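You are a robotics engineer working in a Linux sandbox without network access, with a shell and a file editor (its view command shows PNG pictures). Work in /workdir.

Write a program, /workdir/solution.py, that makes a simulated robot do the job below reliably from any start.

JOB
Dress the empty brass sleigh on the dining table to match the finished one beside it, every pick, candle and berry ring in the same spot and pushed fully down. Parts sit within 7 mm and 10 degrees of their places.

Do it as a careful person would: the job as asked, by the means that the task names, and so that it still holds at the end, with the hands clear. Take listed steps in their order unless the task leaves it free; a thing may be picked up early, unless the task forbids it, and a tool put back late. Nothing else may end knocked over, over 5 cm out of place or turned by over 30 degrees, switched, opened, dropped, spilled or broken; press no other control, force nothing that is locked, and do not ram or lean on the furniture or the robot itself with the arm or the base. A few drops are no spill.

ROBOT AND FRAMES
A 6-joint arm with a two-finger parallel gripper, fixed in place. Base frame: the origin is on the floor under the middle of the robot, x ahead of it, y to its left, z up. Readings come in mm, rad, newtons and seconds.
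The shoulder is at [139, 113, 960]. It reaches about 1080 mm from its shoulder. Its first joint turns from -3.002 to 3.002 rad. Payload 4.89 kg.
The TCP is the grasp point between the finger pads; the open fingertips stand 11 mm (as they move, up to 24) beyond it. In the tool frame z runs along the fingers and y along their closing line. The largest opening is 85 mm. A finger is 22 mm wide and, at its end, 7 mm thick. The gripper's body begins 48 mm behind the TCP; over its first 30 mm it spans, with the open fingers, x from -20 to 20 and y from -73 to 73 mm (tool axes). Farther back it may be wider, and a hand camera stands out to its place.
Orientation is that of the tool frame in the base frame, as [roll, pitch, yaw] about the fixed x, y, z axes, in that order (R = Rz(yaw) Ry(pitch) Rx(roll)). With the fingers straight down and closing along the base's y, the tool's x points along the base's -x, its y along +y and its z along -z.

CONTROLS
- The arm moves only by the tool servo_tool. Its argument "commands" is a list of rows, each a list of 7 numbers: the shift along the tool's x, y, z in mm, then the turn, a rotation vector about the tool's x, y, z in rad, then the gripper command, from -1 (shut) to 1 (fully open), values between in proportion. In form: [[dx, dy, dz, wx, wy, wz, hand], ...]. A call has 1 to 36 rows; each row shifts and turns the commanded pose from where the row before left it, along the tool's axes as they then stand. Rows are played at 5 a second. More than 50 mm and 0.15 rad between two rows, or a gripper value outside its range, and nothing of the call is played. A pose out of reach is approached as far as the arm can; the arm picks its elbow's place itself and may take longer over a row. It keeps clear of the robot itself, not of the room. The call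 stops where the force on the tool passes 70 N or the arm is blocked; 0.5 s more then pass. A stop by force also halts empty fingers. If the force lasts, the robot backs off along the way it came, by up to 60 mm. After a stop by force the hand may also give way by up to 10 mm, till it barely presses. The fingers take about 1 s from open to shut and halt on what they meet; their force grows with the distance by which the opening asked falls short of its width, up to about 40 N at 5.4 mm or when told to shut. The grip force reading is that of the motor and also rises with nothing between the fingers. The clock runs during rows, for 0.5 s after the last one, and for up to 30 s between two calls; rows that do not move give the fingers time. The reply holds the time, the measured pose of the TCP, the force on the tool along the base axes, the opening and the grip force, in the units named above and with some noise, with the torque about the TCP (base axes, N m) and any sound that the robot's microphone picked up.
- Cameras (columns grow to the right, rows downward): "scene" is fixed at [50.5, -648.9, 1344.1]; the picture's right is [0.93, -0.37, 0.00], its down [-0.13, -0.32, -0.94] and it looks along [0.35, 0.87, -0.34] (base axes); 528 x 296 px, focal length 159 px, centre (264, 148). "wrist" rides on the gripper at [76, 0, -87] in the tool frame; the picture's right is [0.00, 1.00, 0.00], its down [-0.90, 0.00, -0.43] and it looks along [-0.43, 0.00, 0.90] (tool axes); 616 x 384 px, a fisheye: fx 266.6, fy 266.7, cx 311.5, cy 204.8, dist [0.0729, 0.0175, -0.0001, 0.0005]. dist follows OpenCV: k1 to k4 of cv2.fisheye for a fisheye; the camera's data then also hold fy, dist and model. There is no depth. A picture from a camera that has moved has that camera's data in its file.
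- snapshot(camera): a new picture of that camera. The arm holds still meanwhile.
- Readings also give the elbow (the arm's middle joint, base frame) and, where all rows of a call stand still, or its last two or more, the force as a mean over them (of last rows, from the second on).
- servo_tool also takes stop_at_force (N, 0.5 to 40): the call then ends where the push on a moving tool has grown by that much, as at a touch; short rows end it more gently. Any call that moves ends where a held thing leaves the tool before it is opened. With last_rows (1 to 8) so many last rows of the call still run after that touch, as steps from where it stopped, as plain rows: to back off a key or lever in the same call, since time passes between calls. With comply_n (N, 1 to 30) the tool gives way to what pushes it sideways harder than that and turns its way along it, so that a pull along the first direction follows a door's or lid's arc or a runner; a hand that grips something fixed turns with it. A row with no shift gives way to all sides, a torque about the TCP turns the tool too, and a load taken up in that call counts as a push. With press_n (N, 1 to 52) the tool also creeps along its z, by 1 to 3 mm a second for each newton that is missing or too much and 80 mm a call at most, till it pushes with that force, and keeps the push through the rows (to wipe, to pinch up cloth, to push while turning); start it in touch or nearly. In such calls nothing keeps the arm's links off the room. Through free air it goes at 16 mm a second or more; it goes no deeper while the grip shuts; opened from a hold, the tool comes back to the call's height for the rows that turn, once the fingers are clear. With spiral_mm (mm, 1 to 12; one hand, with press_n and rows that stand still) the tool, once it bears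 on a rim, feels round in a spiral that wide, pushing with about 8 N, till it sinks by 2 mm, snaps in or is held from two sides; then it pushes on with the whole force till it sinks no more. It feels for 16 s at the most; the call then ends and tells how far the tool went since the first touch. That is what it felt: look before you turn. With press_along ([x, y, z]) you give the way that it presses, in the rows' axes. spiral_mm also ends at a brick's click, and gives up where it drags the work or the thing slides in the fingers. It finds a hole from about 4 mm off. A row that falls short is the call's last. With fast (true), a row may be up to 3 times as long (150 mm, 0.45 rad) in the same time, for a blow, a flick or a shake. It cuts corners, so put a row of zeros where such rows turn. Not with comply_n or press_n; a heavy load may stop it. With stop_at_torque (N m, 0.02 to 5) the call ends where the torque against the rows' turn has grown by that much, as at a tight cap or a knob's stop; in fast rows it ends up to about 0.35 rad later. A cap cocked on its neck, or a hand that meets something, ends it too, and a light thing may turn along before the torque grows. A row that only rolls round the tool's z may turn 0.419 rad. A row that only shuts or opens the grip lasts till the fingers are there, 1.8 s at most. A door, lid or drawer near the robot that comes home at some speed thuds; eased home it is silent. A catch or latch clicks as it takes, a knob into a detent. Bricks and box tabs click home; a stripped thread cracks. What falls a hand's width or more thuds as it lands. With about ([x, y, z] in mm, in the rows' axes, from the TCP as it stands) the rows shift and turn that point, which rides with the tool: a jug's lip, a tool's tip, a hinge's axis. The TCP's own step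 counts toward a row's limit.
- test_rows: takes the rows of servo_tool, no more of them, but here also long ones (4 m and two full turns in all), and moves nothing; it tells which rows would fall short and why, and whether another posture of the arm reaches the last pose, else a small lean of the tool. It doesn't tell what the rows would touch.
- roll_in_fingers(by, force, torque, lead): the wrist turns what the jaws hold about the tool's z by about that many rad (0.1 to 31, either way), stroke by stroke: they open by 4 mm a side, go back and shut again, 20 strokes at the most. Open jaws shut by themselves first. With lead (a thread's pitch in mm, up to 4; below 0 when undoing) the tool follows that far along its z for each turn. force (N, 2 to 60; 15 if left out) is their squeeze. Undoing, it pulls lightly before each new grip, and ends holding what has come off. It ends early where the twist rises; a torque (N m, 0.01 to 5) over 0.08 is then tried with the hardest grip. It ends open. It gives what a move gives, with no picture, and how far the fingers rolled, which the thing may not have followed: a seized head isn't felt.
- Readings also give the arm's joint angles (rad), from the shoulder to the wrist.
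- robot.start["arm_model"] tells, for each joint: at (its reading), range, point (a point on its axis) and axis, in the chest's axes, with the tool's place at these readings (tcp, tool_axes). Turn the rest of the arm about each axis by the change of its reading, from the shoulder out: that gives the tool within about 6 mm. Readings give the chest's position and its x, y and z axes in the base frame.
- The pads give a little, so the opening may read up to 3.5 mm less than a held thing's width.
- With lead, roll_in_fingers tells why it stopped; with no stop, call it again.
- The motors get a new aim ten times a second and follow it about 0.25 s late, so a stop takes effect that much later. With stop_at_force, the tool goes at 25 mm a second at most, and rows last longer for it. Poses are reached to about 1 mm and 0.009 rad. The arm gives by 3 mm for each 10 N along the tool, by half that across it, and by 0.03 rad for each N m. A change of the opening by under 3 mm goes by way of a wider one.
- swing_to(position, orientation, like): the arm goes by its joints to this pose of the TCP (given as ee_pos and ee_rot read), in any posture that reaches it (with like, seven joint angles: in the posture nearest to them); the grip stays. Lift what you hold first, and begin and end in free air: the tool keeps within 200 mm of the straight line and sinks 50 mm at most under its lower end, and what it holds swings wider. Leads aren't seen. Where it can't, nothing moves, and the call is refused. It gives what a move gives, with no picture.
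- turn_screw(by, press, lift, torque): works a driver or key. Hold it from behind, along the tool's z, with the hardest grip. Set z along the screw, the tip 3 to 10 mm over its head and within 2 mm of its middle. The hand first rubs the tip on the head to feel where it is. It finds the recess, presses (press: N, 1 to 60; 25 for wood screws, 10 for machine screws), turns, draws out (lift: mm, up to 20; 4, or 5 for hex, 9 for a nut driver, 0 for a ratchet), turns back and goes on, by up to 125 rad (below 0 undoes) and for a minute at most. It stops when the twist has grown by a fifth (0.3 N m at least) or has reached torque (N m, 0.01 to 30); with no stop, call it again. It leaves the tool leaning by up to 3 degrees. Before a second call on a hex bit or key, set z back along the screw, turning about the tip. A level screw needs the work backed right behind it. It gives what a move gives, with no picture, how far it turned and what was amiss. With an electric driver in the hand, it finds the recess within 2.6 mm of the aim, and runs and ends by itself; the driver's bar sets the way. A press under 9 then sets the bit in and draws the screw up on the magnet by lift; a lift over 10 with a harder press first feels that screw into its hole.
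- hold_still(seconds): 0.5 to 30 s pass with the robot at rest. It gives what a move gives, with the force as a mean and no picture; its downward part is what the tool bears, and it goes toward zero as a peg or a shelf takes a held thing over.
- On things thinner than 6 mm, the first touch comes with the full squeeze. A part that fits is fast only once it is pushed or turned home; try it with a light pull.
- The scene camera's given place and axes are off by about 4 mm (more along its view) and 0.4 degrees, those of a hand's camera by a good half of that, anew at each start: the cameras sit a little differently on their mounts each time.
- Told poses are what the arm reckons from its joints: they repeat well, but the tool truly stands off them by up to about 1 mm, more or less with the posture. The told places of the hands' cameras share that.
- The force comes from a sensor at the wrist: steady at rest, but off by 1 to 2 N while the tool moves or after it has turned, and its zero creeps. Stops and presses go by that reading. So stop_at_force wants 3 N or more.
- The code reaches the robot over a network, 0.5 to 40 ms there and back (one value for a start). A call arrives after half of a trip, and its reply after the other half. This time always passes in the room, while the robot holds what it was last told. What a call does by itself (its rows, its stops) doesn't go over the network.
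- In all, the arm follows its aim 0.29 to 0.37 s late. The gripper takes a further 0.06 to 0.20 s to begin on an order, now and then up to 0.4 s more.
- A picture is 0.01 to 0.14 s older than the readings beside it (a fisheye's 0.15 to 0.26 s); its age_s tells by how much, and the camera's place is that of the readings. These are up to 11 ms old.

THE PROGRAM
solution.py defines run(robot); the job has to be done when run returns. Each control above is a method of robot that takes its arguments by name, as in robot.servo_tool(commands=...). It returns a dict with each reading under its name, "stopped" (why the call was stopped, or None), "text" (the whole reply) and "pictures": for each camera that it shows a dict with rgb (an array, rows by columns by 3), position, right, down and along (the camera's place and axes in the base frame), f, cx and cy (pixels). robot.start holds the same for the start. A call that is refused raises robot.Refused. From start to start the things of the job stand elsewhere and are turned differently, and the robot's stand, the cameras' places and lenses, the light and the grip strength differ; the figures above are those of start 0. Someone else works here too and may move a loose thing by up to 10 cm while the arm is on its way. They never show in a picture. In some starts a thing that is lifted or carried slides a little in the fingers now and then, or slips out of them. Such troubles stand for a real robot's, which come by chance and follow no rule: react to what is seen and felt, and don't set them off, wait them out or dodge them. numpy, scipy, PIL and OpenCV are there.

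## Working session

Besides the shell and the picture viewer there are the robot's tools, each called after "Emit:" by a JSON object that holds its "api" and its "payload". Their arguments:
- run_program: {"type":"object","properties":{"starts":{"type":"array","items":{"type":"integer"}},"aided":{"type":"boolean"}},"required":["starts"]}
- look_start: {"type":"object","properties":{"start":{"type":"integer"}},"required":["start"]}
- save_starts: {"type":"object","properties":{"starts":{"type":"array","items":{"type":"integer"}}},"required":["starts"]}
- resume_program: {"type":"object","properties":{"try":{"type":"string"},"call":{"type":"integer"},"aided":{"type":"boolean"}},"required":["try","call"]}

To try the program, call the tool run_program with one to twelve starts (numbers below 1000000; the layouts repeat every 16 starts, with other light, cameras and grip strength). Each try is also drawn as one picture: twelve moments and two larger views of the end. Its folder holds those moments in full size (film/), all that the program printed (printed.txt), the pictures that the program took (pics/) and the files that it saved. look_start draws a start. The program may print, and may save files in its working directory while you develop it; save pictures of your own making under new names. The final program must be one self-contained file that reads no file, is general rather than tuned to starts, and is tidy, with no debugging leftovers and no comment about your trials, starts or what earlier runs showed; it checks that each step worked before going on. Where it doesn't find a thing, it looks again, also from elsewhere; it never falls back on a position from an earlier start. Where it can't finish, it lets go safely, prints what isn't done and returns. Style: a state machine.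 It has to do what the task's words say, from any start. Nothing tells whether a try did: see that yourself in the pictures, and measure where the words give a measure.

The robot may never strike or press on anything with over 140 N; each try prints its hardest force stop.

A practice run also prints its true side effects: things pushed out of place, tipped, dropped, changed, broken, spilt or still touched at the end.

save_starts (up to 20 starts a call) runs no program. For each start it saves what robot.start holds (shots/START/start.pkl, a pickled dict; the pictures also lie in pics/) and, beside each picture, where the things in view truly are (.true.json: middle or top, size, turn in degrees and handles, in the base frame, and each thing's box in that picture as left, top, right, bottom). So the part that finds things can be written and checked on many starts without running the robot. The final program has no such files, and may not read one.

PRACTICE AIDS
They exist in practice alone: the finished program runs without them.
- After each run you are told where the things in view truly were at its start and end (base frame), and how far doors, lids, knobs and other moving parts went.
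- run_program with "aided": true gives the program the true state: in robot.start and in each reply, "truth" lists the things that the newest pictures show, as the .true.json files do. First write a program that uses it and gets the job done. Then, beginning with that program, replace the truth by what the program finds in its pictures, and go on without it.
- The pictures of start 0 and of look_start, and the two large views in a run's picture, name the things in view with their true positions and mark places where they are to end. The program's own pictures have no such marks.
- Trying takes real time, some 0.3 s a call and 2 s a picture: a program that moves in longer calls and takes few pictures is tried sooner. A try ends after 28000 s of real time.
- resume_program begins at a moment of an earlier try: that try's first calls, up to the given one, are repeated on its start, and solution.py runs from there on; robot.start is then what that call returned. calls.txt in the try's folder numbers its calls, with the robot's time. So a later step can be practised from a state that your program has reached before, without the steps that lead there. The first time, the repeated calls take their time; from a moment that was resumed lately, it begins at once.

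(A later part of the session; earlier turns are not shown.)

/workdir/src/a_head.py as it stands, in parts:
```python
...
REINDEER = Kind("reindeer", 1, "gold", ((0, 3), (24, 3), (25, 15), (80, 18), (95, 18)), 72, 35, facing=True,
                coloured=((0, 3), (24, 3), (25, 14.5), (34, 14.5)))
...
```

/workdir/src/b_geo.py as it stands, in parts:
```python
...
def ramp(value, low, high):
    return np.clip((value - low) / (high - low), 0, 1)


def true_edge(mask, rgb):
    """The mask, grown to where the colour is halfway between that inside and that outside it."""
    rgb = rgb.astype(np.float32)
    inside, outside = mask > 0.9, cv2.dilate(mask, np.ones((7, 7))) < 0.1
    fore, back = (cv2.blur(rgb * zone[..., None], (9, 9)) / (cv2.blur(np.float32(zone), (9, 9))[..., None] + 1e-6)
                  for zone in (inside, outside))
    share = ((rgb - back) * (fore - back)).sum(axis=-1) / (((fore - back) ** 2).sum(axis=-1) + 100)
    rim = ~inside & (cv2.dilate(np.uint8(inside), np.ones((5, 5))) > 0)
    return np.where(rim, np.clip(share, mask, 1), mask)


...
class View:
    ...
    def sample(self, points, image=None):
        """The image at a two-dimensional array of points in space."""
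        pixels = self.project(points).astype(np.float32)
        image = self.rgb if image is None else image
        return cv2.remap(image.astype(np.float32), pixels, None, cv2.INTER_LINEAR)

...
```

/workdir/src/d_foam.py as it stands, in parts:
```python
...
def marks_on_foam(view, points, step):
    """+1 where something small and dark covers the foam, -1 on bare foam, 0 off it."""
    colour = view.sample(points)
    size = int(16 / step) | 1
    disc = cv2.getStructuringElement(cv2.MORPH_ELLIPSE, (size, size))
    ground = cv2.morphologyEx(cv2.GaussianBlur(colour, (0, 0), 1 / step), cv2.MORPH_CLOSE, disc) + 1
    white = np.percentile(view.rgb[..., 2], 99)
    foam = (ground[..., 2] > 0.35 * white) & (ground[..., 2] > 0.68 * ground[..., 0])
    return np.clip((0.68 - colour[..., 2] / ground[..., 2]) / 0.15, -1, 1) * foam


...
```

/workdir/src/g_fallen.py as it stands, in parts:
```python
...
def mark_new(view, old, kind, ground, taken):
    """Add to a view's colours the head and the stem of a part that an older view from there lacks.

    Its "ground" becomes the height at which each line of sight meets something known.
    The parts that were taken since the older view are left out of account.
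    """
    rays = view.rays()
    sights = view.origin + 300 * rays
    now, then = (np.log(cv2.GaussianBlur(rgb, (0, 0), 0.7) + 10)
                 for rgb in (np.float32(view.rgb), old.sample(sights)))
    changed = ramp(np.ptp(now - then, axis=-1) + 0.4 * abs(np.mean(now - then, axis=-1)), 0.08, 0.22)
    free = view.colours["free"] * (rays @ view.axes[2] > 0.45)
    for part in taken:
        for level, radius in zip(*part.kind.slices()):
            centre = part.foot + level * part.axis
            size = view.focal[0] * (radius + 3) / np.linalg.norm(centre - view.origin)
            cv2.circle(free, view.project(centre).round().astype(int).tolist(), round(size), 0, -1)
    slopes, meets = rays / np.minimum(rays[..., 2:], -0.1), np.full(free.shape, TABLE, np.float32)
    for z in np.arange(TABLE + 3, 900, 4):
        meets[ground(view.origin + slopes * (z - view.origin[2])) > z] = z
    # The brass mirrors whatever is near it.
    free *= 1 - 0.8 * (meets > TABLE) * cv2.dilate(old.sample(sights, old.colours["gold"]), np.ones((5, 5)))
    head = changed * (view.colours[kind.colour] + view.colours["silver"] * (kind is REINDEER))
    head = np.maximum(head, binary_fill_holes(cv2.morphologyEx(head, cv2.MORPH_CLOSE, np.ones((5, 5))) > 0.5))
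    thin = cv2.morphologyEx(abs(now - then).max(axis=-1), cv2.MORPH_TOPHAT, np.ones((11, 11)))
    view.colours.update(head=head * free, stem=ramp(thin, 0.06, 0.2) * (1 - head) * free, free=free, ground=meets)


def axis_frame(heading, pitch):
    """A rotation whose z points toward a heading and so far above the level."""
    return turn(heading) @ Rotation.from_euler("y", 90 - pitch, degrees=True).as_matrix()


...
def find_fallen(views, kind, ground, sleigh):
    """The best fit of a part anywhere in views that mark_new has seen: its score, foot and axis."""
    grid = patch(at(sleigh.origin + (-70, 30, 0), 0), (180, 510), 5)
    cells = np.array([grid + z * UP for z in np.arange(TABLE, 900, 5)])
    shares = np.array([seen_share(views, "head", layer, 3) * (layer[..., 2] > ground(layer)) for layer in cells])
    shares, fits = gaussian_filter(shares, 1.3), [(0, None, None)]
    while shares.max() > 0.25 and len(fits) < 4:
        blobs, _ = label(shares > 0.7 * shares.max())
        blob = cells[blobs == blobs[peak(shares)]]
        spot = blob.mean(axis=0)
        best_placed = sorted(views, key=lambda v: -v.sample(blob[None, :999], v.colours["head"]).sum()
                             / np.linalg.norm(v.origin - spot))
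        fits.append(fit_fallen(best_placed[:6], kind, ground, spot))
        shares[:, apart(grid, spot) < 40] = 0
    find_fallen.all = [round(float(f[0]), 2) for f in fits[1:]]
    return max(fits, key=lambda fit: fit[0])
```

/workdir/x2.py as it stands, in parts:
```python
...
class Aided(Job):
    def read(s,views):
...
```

View /workdir/v/a.png

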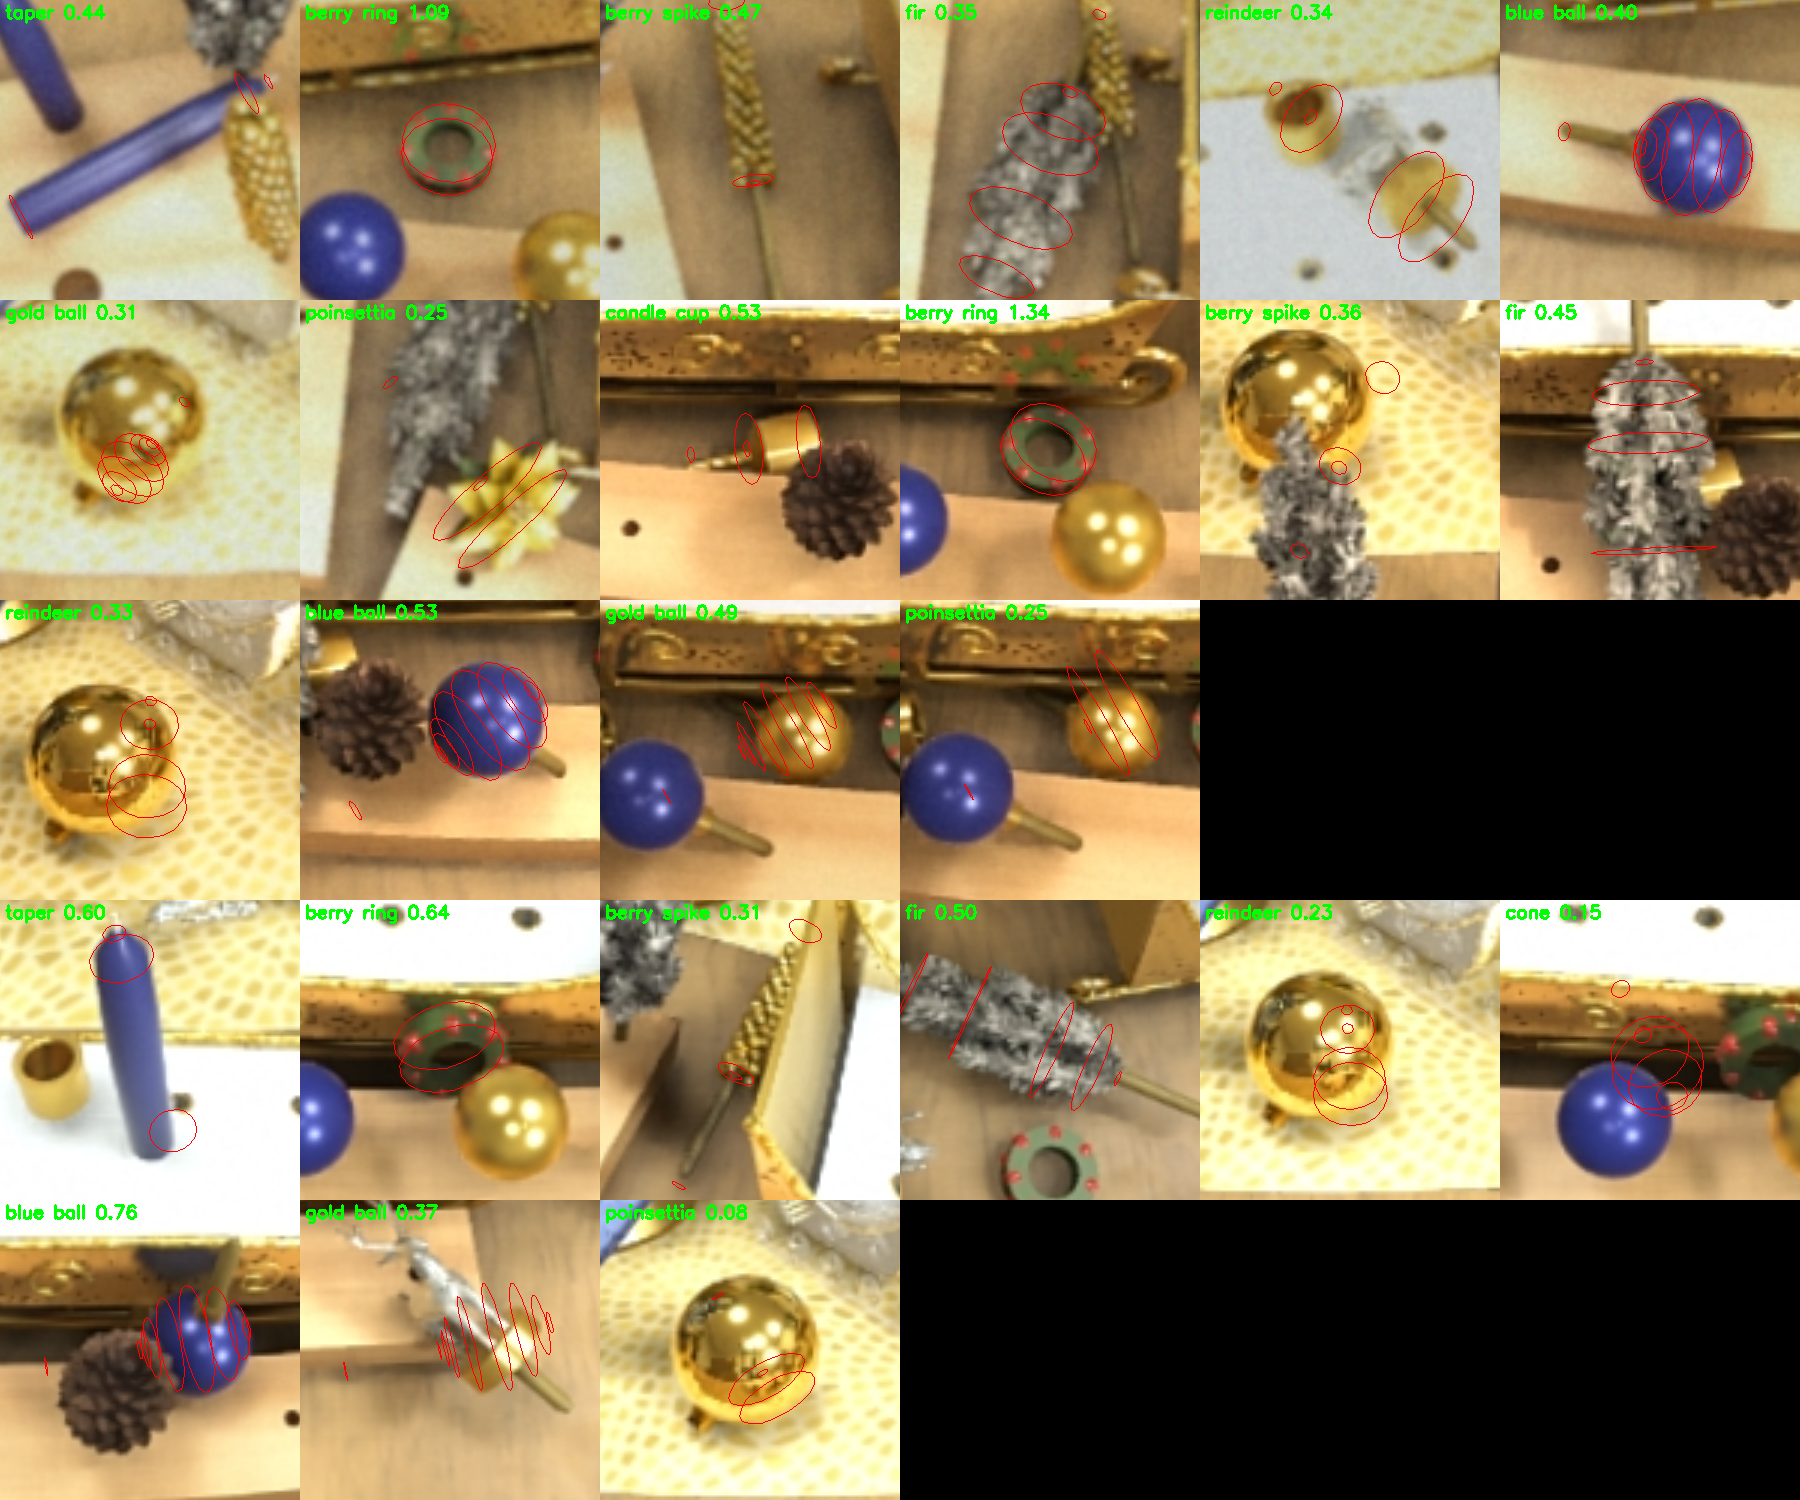

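```bash
cd /workdir && python3 - <<'E'
p='src/g_fallen.py'; s=open(p).read()
a=s.index('    # The brass mirrors'); b=s.index('def axis_frame')
s=s[:a]+'''    # Brass mirrors whatever is near it, so a change in it means little.
    free *= 1 - 0.85 * cv2.dilate(old.sample(sights, old.colours["gold"]), np.ones((5, 5)))
    head = changed * (view.colours[kind.colour] + view.colours["silver"] * (kind is REINDEER))
    head = np.maximum(head, binary_fill_holes(cv2.morphologyEx(head, cv2.MORPH_CLOSE, disc(5)) > 0.5))
    head = cv2.morphologyEx(head, cv2.MORPH_OPEN, disc(9))
    thin = cv2.morphologyEx(abs(now - then).max(axis=-1), cv2.MORPH_TOPHAT, disc(13))
    stem = ramp(thin, 0.06, 0.2) * (1 - cv2.dilate(head, disc(3))) * (1 - view.colours["silver"])
    view.colours.update(head=head * free, stem=stem * free, free=free, ground=meets)


'''+s[b:]
s=s.replace("    return max(fits, key=lambda fit: fit[0])","    return max(fits, key=lambda fit: fit[0])")
s=s.replace("(180, 510), 5)","(170, 510), 5)")
open(p,'w').write(s)
p='src/b_geo.py'; s=open(p).read()
s=s.replace('''def true_edge(''','''def disc(size):
    return cv2.getStructuringElement(cv2.MORPH_ELLIPSE, (size, size))


def true_edge(''')
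open(p,'w').write(s)
p='src/d_foam.py'; s=open(p).read()
s=s.replace('''    size = int(16 / step) | 1
    disc = cv2.getStructuringElement(cv2.MORPH_ELLIPSE, (size, size))
''','').replace("cv2.MORPH_CLOSE, disc) + 1","cv2.MORPH_CLOSE, disc(int(16 / step) | 1)) + 1")
open(p,'w').write(s)
E
(OUT=v/b.png python3 t35.py 019_start4 > v/b.txt &  python3 t35.py 019_start18 019_start1; wait; cat v/b.txt)
```

```text
start18 taper        0.42 [900. 118. 798.] err [ 0.1 -0.7  0.8] tilt 91 90 hd -56 10 [0.39, 0.4, 0.42]
start18 berry ring   0.6 [ 833. -244.  773.] err [ 38.1 188.5   8.1] tilt 151 0 hd 157 7 [0.6]
start18 berry spike  0.46 [909.  14. 769.] err [-1.   1.8  0.4] tilt 86 90 hd 5 9 [0.39, 0.46]
start18 fir          0.33 [887.   6. 780.] err [6.3 0.  1.1] tilt 85 90 hd 175 12 [0.28, 0.33, 0.26]
start18 reindeer     0.32 [ 950. -283.  828.] err [16.  18.1 -6.9] tilt 79 99 hd -140 8 [0.32, 0.23, 0.18]
start18 cone none []
start18 blue ball    0.4 [777. -80. 797.] err [-0.2  1.4  0.1] tilt 70 71 hd -107 9 [0.4, 0.23, 0.22]
start18 gold ball    0.09 [887.  -1. 810.] err [110.3  80.   13.2] tilt 67 71 hd 25 8 [0.09, 0.02, 0.04]
start18 poinsettia   0.18 [824.   2. 809.] err [ 1.  17.  23.5] tilt 90 41 hd -126 5 [0.18]
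start1 candle cup   0.46 [ 701. -316.  773.] err [ 1.4  3.4 -0.4] tilt 70 90 hd -85 8 [0.46, 0.38]
start1 berry ring   1.25 [ 704. -461.  772.] err [-0.5  1.5  7.2] tilt 155 0 hd 112 6 [1.25]
start1 berry spike  0.38 [ 824. -148.  780.] err [-8.   4.7 10.1] tilt 76 88 hd -2 9 [0.32, 0.38, 0.21]
start1 fir          0.38 [ 695. -310.  817.] err [3.3 0.4 1.5] tilt 113 113 hd -175 9 [0.32, 0.38, 0.15]
start1 reindeer     0.14 [ 819. -233.  826.] err [972.8 873.8 812.6] tilt 108 99 hd 57 9 [0.1, 0.11, 0.14]
start1 blue ball    0.52 [ 648. -364.  821.] err [-8.8 25.2 13.9] tilt 97 45 hd -55 9 [0.52, 0.3]
start1 gold ball    0.49 [ 689. -404.  792.] err [-21.    5.7  19.3] tilt 91 71 hd -55 10 [0.49, 0.29, 0.15]
start1 poinsettia none []
start4 taper        0.56 [ 769. -228.  876.] err [ 2.6 -4.6  0.4] tilt 7 0 hd 116 10 [0.39, 0.56, 0.47]
start4 berry ring   0.49 [ 690. -351.  803.] err [ 19.  160.4  37.9] tilt 123 0 hd 38 8 [0.49]
start4 berry spike  0.28 [807. -71. 772.] err [-0.8 -1.   3.2] tilt 85 90 hd -9 9 [0.21, 0.28, 0.03]
start4 fir          0.48 [ 701. -520.  781.] err [-3.  -3.7  0.7] tilt 91 90 hd 61 9 [0.4, 0.48, 0.22]
start4 reindeer     0.06 [ 770. -198.  847.] err [119.1 209.5  26.8] tilt 123 39 hd 59 7 [0.04, 0.06, 0.03]
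start4 cone         0.09 [ 691. -305.  790.] err [ 38.9 -71.5 -14.3] tilt 130 0 hd -95 6 [0.09]
start4 blue ball    0.44 [ 676. -282.  801.] err [  0.2 -16.3 -17.5] tilt 88 171 hd 97 10 [0.44, 0.08, 0.34]
start4 gold ball    0.29 [ 636. -403.  792.] err [289.  129.8 779. ] tilt 79 71 hd -80 8 [0.29]
start4 poinsettia none []
```

```bash
cd /workdir && ls && wc -l src/*.py && cat mk.sh && cat src/a_head.py src/b_geo.py
```

```text
ba.py
data.py
dev.py
devlib.py
e.py
exp1.py
exp2.py
expbase.py
geo.py
lg.sh
lib.py
log.txt
mk.sh
mont.py
pics
runs
sh.py
shots
solution.py
src
src_v1
src_v2
src_v3
start0
t1.py
t10.py
t11.py
t12.py
t13.py
t14.py
t15.py
t16.py
t17.py
t18.py
t19.py
t2.py
t20.py
t21.py
t22.py
t23.py
t24.py
t25.py
t26.py
t27.py
t28.py
t29.py
t3.py
t30.py
t31.py
t32.py
t33.py
t34.py
t35.py
t36.py
t4.py
t5.py
t6.py
t7.py
t8.py
t9.py
v
x1.py
x2.py
x3.py
x4.py
x5.py
x6.py
x7.py
  102 src/a_head.py
  195 src/b_geo.py
   62 src/c_hand.py
   79 src/d_foam.py
  104 src/e_plan.py
  167 src/f_parts.py
  111 src/g_fallen.py
  509 src/j_job.py
 1329 total
#!/bin/bash
cat src/*.py "$@" > solution.py; python3 -c "import ast;ast.parse(open('solution.py').read())"
"""Dress the empty brass sleigh so that it matches the finished one beside it.

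Lengths are in mm and in the base frame, angles in degrees, forces in newtons.
"""
from collections import Counter
from dataclasses import dataclass, field
from itertools import product

import cv2
import numpy as np
from scipy.ndimage import binary_fill_holes, gaussian_filter, label
from scipy.optimize import least_squares, linear_sum_assignment, minimize
from scipy.spatial.transform import Rotation

UP = np.array([0.0, 0.0, 1.0])
SHOULDER = np.array([60.0, 0.0, 960.0])  # where the axes of the first two joints cross

# Heights of the table, the racks and the sleigh's foam.
TABLE = 760.0
RACK_FLOOR = 765.3
RACK_TOP = 788.0
FOAM = 823.0
HOLE_MOUTH = 821.7
HOLE_FLOOR = 798.0

# The holes in the sleigh's own frame: x across it, y toward its tall back.
HOLES = np.array(list(product((-28.0, 28.0), np.arange(-120.0, 121.0, 48.0))))
EYELET_RADIUS = 5.5
STEM_RADIUS = 2.8


@dataclass(frozen=True)
class Kind:
    """A sort of part. Heights count from its foot, the lower end of its axis."""
    name: str
    count: int
    colour: str
    outline: tuple  # pairs of height and radius
    grip: float  # height at which the TCP holds it
    width: float  # opening that holds it there
    mouth: float = HOLE_MOUTH  # where its foot meets what takes it
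    seat: float = HOLE_FLOOR  # where its foot is when it is fully down
    facing: bool = False  # whether its turn shows
    coloured: tuple = None  # outline of what has its colour, if that is not all of its head

    @property
    def hover(self):
        """A height for the TCP at which the fingers are clear of it."""
        return max(self.grip + 45, self.outline[-1][0] + 35)

    @property
    def waist(self):
        """The middle of its widest stretch."""
        widest = max(r for _, r in self.outline)
        return np.mean([h for h, r in self.outline if r == widest])

    def slices(self, step=4.0, seen=False):
        """Heights and radii of the whole part, or of what shows in its colour."""
        heights, radii = zip(*(seen and self.coloured or self.outline))
        levels = np.union1d(heights, np.arange(heights[0], heights[-1], step))
        radii = np.interp(levels, heights, radii)
        keep = radii > (3 if seen and self.colour != "gold" else 0)
        return levels[keep], radii[keep]


BALL = ((0, 3), (31, 3), (33, 6), (35, 10), (41, 15.6), (50, 18), (59, 15.6), (65, 10), (68, 3.5))
CUP = Kind("candle cup", 2, "gold", ((0, 3), (24, 3), (25, 13.5), (49, 13.5)), 54, 27,
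           coloured=((29, 13), (50, 13)))
TAPER = Kind("taper", 2, "blue", ((0, 9), (98, 9), (108, 3.1)), 85, 18, mouth=847, seat=827)
TAPER_END = Kind("taper's end", 0, "blue", ((3, 8.7), (24, 8.7)), 0, 0)
RING = Kind("berry ring", 2, "wreath", ((0, 18), (10, 18)), 26, 36, mouth=935, seat=847)
SPIKE = Kind("berry spike", 2, "gold", ((0, 3), (55, 3), (56, 8.5), (140, 8.5)), 135, 18)
FIR = Kind("fir", 2, "grey", ((0, 3), (47, 3), (58, 18), (75, 20), (110, 20), (135, 14), (153, 8)), 116, 39,
           coloured=((48, 6), (60, 16), (75, 19), (105, 17), (130, 11), (135, 6), (153, 4)))
REINDEER = Kind("reindeer", 1, "gold", ((0, 3), (24, 3), (25, 15), (80, 18), (95, 18)), 72, 35, facing=True,
                coloured=((0, 3), (24, 3), (25, 14.5), (34, 14.5)))
CONE = Kind("cone", 1, "brown", ((0, 3), (29, 3), (40, 14), (52, 17), (65, 14), (77, 6)), 62, 35)
BLUE_BALL = Kind("blue ball", 1, "blue", BALL, 57, 36)
GOLD_BALL = Kind("gold ball", 1, "gold", BALL, 57, 36)
POINSETTIA = Kind("poinsettia", 2, "petal", ((0, 3), (48, 3), (52, 22.5), (64, 22.5)), 68, 45, facing=True,
                  coloured=((55, 18), (61, 18), (64, 8)))

# Within a row, what needs room for the fingers goes in before its neighbours.
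ORDER = (CUP, TAPER, RING, SPIKE, FIR, REINDEER, CONE, BLUE_BALL, GOLD_BALL, POINSETTIA)

# The slots of the two racks in their own frames: x away from the robot, y to its left.
RAIL = np.array([(0, y) for y in np.linspace(167, -167, 6)])
BLOCK = np.array([(-75, 40), (-75, -40), (0, 75), (0, 0), (0, -75), (75, 75), (75, 0), (75, -75)], float)
RACK_HALVES = ((96, 96), (26, 188))  # half the length and width of the block and of the rail


@dataclass(eq=False)
class Part:
    kind: Kind
    foot: np.ndarray
    hidden: float = TABLE  # the height below which it does not show
    yaw: float = 0.0
    axis: np.ndarray = field(default_factory=UP.copy)
    rack: int = None  # set while it stands in a rack
    hole: int = None  # set once it is in the sleigh


# ---------------------------------------------------------------- geometry

def turn(yaw):
    """Rotation about the vertical."""
    return Rotation.from_euler("z", yaw, degrees=True).as_matrix()


def attitude(yaw, tilt):
    """Tool rotation with level pads whose fingers lean by tilt toward yaw."""
    lean = Rotation.from_euler("y", -tilt, degrees=True).as_matrix()
    return turn(yaw) @ lean @ np.diag([-1.0, 1.0, -1.0])


def bearing(vector):
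    return np.degrees(np.arctan2(vector[1], vector[0]))


def at(point, z):
    return np.array([point[0], point[1], z], float)


def apart(a, b):
    """Level distance."""
    return np.linalg.norm(np.asarray(a)[..., :2] - np.asarray(b)[..., :2], axis=-1)


def posture(position, rotation):
    """For a tool pose: the wrist's middle, the forearm's end, and the angle of the last joint."""
    wrist = position - 242 * rotation[:, 2]
    out = wrist - SHOULDER
    swing = np.radians(bearing(out)) - np.arcsin(min(1, 134 / np.hypot(*out[:2])))
    side = np.array([-np.sin(swing), np.cos(swing), 0])
    link = np.cross(rotation[:, 2], side)
    return wrist, wrist - 100 * link / np.linalg.norm(link) - 134 * side, bearing(link @ rotation * (-1, 1, 0))


def in_reach(position, rotation, spare=12.0):
    _, forearm, roll = posture(position, rotation)
    return np.linalg.norm(forearm - SHOULDER) < 817 - spare and abs(roll) < 172 - spare / 2


def path(start, end, pace, turn_pace):
    """Poses from one to another, so many mm and rad apart, that keep the last joint within its range."""
    old, new = start[1][:, 2], end[1][:, 2]
    normal = np.cross(old, new)
    lean = normal * np.arctan2(np.linalg.norm(normal), old @ new) / (np.linalg.norm(normal) + 1e-12)
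    roll = bearing(end[1][:, 0] @ Rotation.from_rotvec(lean).as_matrix() @ start[1])
    roll += 360 * round((posture(*end)[2] - posture(*start)[2] - roll) / 360)
    way, swing = end[0] - start[0], np.hypot(np.linalg.norm(lean), np.radians(roll))
    return [(start[0] + share * way, Rotation.from_rotvec(share * lean).as_matrix() @ start[1] @ turn(share * roll))
            for share in np.linspace(0, 1, 2 + int(max(np.linalg.norm(way) / pace, swing / turn_pace)))]


def ramp(value, low, high):
    return np.clip((value - low) / (high - low), 0, 1)


def disc(size):
    return cv2.getStructuringElement(cv2.MORPH_ELLIPSE, (size, size))


def true_edge(mask, rgb):
    """The mask, grown to where the colour is halfway between that inside and that outside it."""
    rgb = rgb.astype(np.float32)
    inside, outside = mask > 0.9, cv2.dilate(mask, np.ones((7, 7))) < 0.1
    fore, back = (cv2.blur(rgb * zone[..., None], (9, 9)) / (cv2.blur(np.float32(zone), (9, 9))[..., None] + 1e-6)
                  for zone in (inside, outside))
    share = ((rgb - back) * (fore - back)).sum(axis=-1) / (((fore - back) ** 2).sum(axis=-1) + 100)
    rim = ~inside & (cv2.dilate(np.uint8(inside), np.ones((5, 5))) > 0)
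    return np.where(rim, np.clip(share, mask, 1), mask)


def colour_classes(rgb, wood):
    """How much each pixel looks like each material, from 0 to 1."""
    logs = np.log((cv2.GaussianBlur(rgb.astype(np.float32), (0, 0), 0.6) + 8) / (wood + 8)).astype(np.float32)
    light, red, blue = logs[..., 1], logs[..., 0] - logs[..., 1], logs[..., 2] - logs[..., 1]
    neutral = ramp(blue, 0.1, 0.2) * ramp(blue, 0.6, 0.45) * ramp(red, -0.03, -0.1)
    green = ramp(red, -0.1, -0.2) * ramp(blue, 0.18, 0.1) * ramp(light, 0.1, -0.05)
    berry = ramp(red, 0.2, 0.35) * ramp(blue, -0.25, -0.1)
    return {
        "gold": ramp(blue, -0.1, -0.25),
        "petal": ramp(blue, -0.15, -0.8) * ramp(red, 0.16, 0.08),
        "blue": true_edge(ramp(blue, 0.45, 0.65), rgb),
        "brown": ramp(light, -0.7, -1.0) * ramp(red, -0.08, 0.0) * ramp(blue, -0.05, 0.05) * ramp(blue, 0.45, 0.3),
        "grey": neutral * ramp(light, 0.15, -0.1),
        "silver": neutral,
        "white": neutral * ramp(light, 0.0, 0.2),
        "wreath": np.maximum(green, berry),
    }


class View:
    """A picture of the wrist camera and the means to measure in it."""

    MOUNT = np.array([75.85, 0.0, -87.6])
    AXES = np.array([[0, 1, 0], [-0.9032, 0, -0.4293], [-0.4293, 0, 0.9032]])

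    def __init__(self, picture, opening):
        self.rgb = picture["rgb"]
        self.opening = opening
        self.axes = Rotation.from_matrix(
            [picture["right"], picture["down"], picture["along"]]).as_matrix()
        self.rotation = self.axes.T @ self.AXES
        self.tcp = picture["position"] - self.rotation @ self.MOUNT
        self.origin = np.array(picture["position"], float)
        self.focal = np.array([picture["f"], picture["fy"]])
        self.centre = np.array([picture["cx"], picture["cy"]])
        self.dist = picture["dist"]
        self.colours = None

    def calibrate(self, shift, wood):
        """Correct the camera's place, and sort the pixels by colour relative to the table's."""
        self.origin = self.tcp + self.rotation @ (self.MOUNT + shift)
        self.colours = colour_classes(self.rgb, wood)
        hand = hand_balls(self.opening)[:, :3]
        free = np.ones(self.rgb.shape[:2], np.uint8)
        for side in (-1, 1):
            finger = hand[(side * hand[:, 1] > 0) & (hand[:, 2] > -76) & (abs(hand[:, 0]) < 21)]
            knuckle = [(x, side * y, z) for x in (-19, 19) for y, z in ((7, -70), (self.opening / 2, -28))]
            for piece in (finger[finger[:, 2] > -30], np.vstack([finger[finger[:, 2] < -15], knuckle])):
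                pixels = self.project(self.tcp + piece @ self.rotation.T).round().astype(np.int32)
                cv2.fillConvexPoly(free, cv2.convexHull(pixels), 0)
        self.colours["free"] = free.astype(np.float32)
        for name in self.colours:
            self.colours[name] *= free
        return self

    def bend(self, angle):
        return angle * np.polyval([*self.dist[::-1], 1], angle ** 2)

    def project(self, points):
        local = (points - self.origin) @ self.axes.T
        radius = np.hypot(local[..., 0], local[..., 1]) + 1e-9
        bent = self.bend(np.arctan2(radius, local[..., 2]))
        return self.centre + self.focal * local[..., :2] * (bent / radius)[..., None]

    def rays(self):
        """The line of sight of every pixel."""
        level = (np.dstack(np.meshgrid(*map(np.arange, self.rgb.shape[1::-1]))) - self.centre) / self.focal
        bent, angles = np.linalg.norm(level, axis=-1) + 1e-9, np.linspace(0, 1.6, 100)
        angle = np.interp(bent, self.bend(angles), angles)
        return np.dstack([level * (np.sin(angle) / bent)[..., None], np.cos(angle)]) @ self.axes

    def sample(self, points, image=None):
        """The image at a two-dimensional array of points in space."""
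        pixels = self.project(points).astype(np.float32)
        image = self.rgb if image is None else image
        return cv2.remap(image.astype(np.float32), pixels, None, cv2.INTER_LINEAR)

    def slide(self, point, z):
        """Where the line of sight through a point passes a height."""
        sight = point - self.origin
        return self.origin + sight * (z - self.origin[2]) / sight[2]


def patch(centre, half, step, yaw=0.0):
    """A level grid of points; its rows advance along yaw, its columns to the left."""
    ahead, left = (np.arange(-round(h / step), round(h / step) + 1) * step for h in half)
    axes = turn(yaw)
    return centre + ahead[:, None, None] * axes[:, 0] + left[None, :, None] * axes[:, 1]


def peak(score):
    return np.unravel_index(np.argmax(score), score.shape)


def table_colour(views):
    points = patch(np.array([800, -250, TABLE]), (130, 550), 6)
    pixels = np.concatenate([view.sample(points).reshape(-1, 3) for view in views]) + 1
    red, blue = pixels[:, 0] / pixels[:, 1], pixels[:, 2] / pixels[:, 1]
    return np.median(pixels[(abs(red - 1.27) < 0.15) & (abs(blue - 0.67) < 0.11)], axis=0)


def camera_shift(views):
    """How far the camera sits off its told place, from the open fingers' outline."""
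    steady = np.percentile([v.rgb[..., 0] for v in views], 70, axis=0)
    view = views[0]
    applied = view.rotation.T @ (view.origin - view.tcp) - View.MOUNT
    flanks = [([-11, s * 42.5, z], [0, -s, 0], [0, 0, 1])
              for s in (-1, 1) for z in (-14, -10, -6, -2)]
    ends = [([9, s * y, 9.3], [0, 0, 1], [0, 1, 0]) for s in (-1, 1) for y in (45, 46, 47, 48)]
    edge, outward, along = np.transpose(np.array(flanks + ends, float), (1, 0, 2))
    shift = np.zeros(3)
    for reach in (9, 2):
        steps = np.arange(-reach, reach, 0.1)
        probes = (edge - shift)[:, None] + steps[:, None] * outward[:, None]
        rise = np.gradient(view.sample(view.tcp + (probes + applied) @ view.rotation.T, steady), axis=1)
        seen = probes[np.arange(len(edge)), cv2.blur(rise, (9, 1)).argmax(axis=1)]
        normals = np.cross(seen - View.MOUNT, along)
        normals /= np.linalg.norm(normals, axis=1, keepdims=True)
        shift = least_squares(lambda s: ((edge - s - seen) * normals).sum(axis=1), shift,
                              loss="cauchy", f_scale=0.3).x
    return shift
```

```bash
cd /workdir && cat src/c_hand.py src/e_plan.py
```

```text
# ---------------------------------------------------------------- the arm

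class Hand:
    """The gripper and its camera, moved along straight lines in the base frame."""

    def __init__(self, robot):
        self.robot = robot
        self.reply = robot.start
        self.command = 1.0
        self.calibration = None

    @property
    def position(self):
        return np.array(self.reply["ee_pos"], float)

    @property
    def rotation(self):
        return Rotation.from_euler("xyz", self.reply["ee_rot"]).as_matrix()

    @property
    def pose(self):
        return self.position, self.rotation

    @property
    def opening(self):
        return self.reply["opening"]

    @property
    def force(self):
        return np.array(self.reply.get("mean force") or self.reply["wrist_force"], float)

    def play(self, steps, **options):
        """Run steps of shift and turn; True unless something stopped them."""
        rows = [[*map(float, step), self.command] for step in steps]
        for first in range(0, len(rows), 36):
            self.reply = self.robot.servo_tool(commands=rows[first:first + 36], **options)
            if self.reply["stopped"]:
                return False
        return True

    def move(self, position, rotation=None, pace=35.0, rest=0, **options):
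        """Go to a pose at so many mm a row, then rest for some rows."""
        poses = path(self.pose, (position, self.rotation if rotation is None else rotation), pace, 0.12)
        steps = [[*(now.T @ (there - here)), *Rotation.from_matrix(now.T @ then).as_rotvec()]
                 for (here, now), (there, then) in zip(poses, poses[1:])]
        return self.play(steps + [[0] * 6] * rest, **options)

    def grip(self, width):
        self.command = float(np.clip(width / 42.5 - 1, -1, 1))
        self.play([[0] * 6] * 3)

    def calibrate(self, views, wood):
        """Learn the camera's true place from views with open fingers."""
        self.calibration = camera_shift(views), wood
        for view in views:
            view.calibrate(*self.calibration)

    def look(self):
        view = View(self.robot.snapshot(camera="wrist")["pictures"]["wrist"], self.opening)
        return view.calibrate(*self.calibration) if self.calibration else view


# ---------------------------------------------------------------- keeping clear
# Obstacles are upright blocks with rounded corners. What moves is a set of
# balls (x, y, z, radius) in the tool frame.

def block(middle, top, radius=0, half=(0, 0), yaw=0):
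    return middle[0], middle[1], top, radius, *half, np.cos(np.radians(yaw)), np.sin(np.radians(yaw))


def part_blocks(kind, foot, axis=UP, spare=0):
    levels, radii = kind.slices()
    centres, lying = foot + levels[:, None] * axis, np.hypot(*axis[:2])
    shown = slice(radii.argmax() if lying < 0.1 and axis[2] > 0 else 0, None)
    return [block(centre, centre[2] + lying * r, r + spare) for centre, r in zip(centres[shown], radii[shown])]


def sleigh_blocks(frame):
    def rim(y):
        return 827 + (58 if y > 0 else 28) * max(0, (abs(y) - 90) / 88) ** 2

    def wall(y):
        return 825 + (rim(np.sign(y) * 178) - 825) * (abs(y) - 148) / 30

    pieces = [(0, 0, HOLE_MOUTH - 1, (56, 178))] + [(x, 0, rim(0), (0, 90)) for x in (-56, 56)]
    for end in (-1, 1):
        pieces += [(x, end * y, rim(end * y), (0, 1)) for x in (-56, 56) for y in np.linspace(98, 178, 9)]
        pieces += [(0, end * y, wall(end * y), (52, 1)) for y in (154, 162, 170, 178)]
    return [block(frame.place((x, y), 0), top, 4, half, frame.yaw) for x, y, top, half in pieces]


def hand_balls(width):
    """The outside of the fingers, the palm, the camera and the plug at an opening."""
    y = width / 2
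    z = np.sqrt(57.1 ** 2 - (y - 5.7) ** 2) - 77.5
    corners = np.array([(11, y, z + 45), (11, y + 7.5, z + 45), (11, y + 7.5, z + 37), (8, y + 13, z + 35),
                        (13.5, y + 31.5, z - 3), (19.5, y + 33, z - 12), (19.5, min(y + 40, 73), -75)])
    edge = np.concatenate([np.linspace(a, b, 2 + int(np.linalg.norm(b - a) / 9))
                           for a, b in zip(corners, corners[1:])])
    fingers = np.concatenate([edge * (sx, sy, 1) for sx in (-1, 0, 1) for sy in (-1, 1)])
    around = np.radians(np.arange(0, 360, 30))
    palm = [(rx * np.cos(a), ry * np.sin(a), depth) for a in around for rx, ry, depth in
            ((21, 42, -65), (26, 42, -85), (34, 41, -100), (39, 39, -112), (40, 40, -135), (45, 45, -160), (55, 55, -210))]
    camera = [(x, side, depth) for side in (-15, 0, 15) for x, depth in
              ((52, -103), (63, -89), (75, -82), (86, -75), (95, -86), (103, -98), (78, -118))]
    plug = list(product((-40, -57), (-19, 0, 19), (-79, -100, -120)))
    points = np.unique(np.concatenate([fingers, palm, camera, plug]), axis=0)
    return np.c_[points, np.zeros(len(points))]


def part_balls(kind, foot, axis):
    levels, radii = kind.slices(12)
    return np.c_[foot + levels[:, None] * axis, radii]


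def level_gaps(points, blocks):
    """The level distance of every point from every block; negative inside."""
    x, y, _, radius, half_x, half_y, cos, sin = blocks.T
    dx, dy = points[:, :1] - x, points[:, 1:2] - y
    u, v = abs(dx * cos + dy * sin) - half_x, abs(dy * cos - dx * sin) - half_y
    return np.hypot(np.maximum(u, 0), np.maximum(v, 0)) + np.minimum(np.maximum(u, v), 0) - radius


def near(blocks, point, within):
    return blocks[level_gaps(point[None], blocks)[0] < within]


def gaps(balls, pose, blocks):
    """Level and vertical gaps between every ball and every block."""
    points = pose[0] + balls[:, :3] @ pose[1].T
    return level_gaps(points, blocks) - balls[:, 3:], points[:, 2:] - balls[:, 3:] - blocks[:, 2]


def clearance(balls, pose, blocks):
    level, vertical = gaps(balls, pose, blocks)
    outside = np.hypot(np.maximum(level, 0), np.maximum(vertical, 0))
    return np.min(outside + np.minimum(np.maximum(level, vertical), 0))


def safe_height(balls, start, end, blocks, margin):
    """The lowest TCP height for a level move between two poses."""
    height = TABLE
    for position, rotation in path(start, end, margin + 4, (margin + 4) / 120):
        level, vertical = gaps(balls, (at(position, 0), rotation), near(blocks, position, 260))
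        height = max(height, margin - np.min(vertical[level < margin], initial=0))
    return height


def route(balls, start, end, blocks, cruise=TABLE):
    """Poses that lead over all blocks: out of a tight place, across, and into the next."""
    def drawn_back(pose, by):
        return pose[0] - by * turn(bearing(pose[0]))[:, 0], pose[1]

    floor = min(start[0][2], end[0][2])
    for out, into in sorted(product((0, 70, 140), repeat=2), key=sum):
        stops = [start, drawn_back(start, out), drawn_back(end, into), end]
        poses = []
        for a, b, margin, lowest, used in zip(stops, stops[1:], (5, 14, 5), (floor, cruise, floor), (out, True, into)):
            if used:
                z = max(safe_height(balls, a, b, blocks, margin), floor, lowest)
                poses += [(at(a[0], z), a[1]), (at(b[0], z), b[1])]
        if all(in_reach(*pose, spare=4) for pose in poses):
            return poses + [end]
    return None
```

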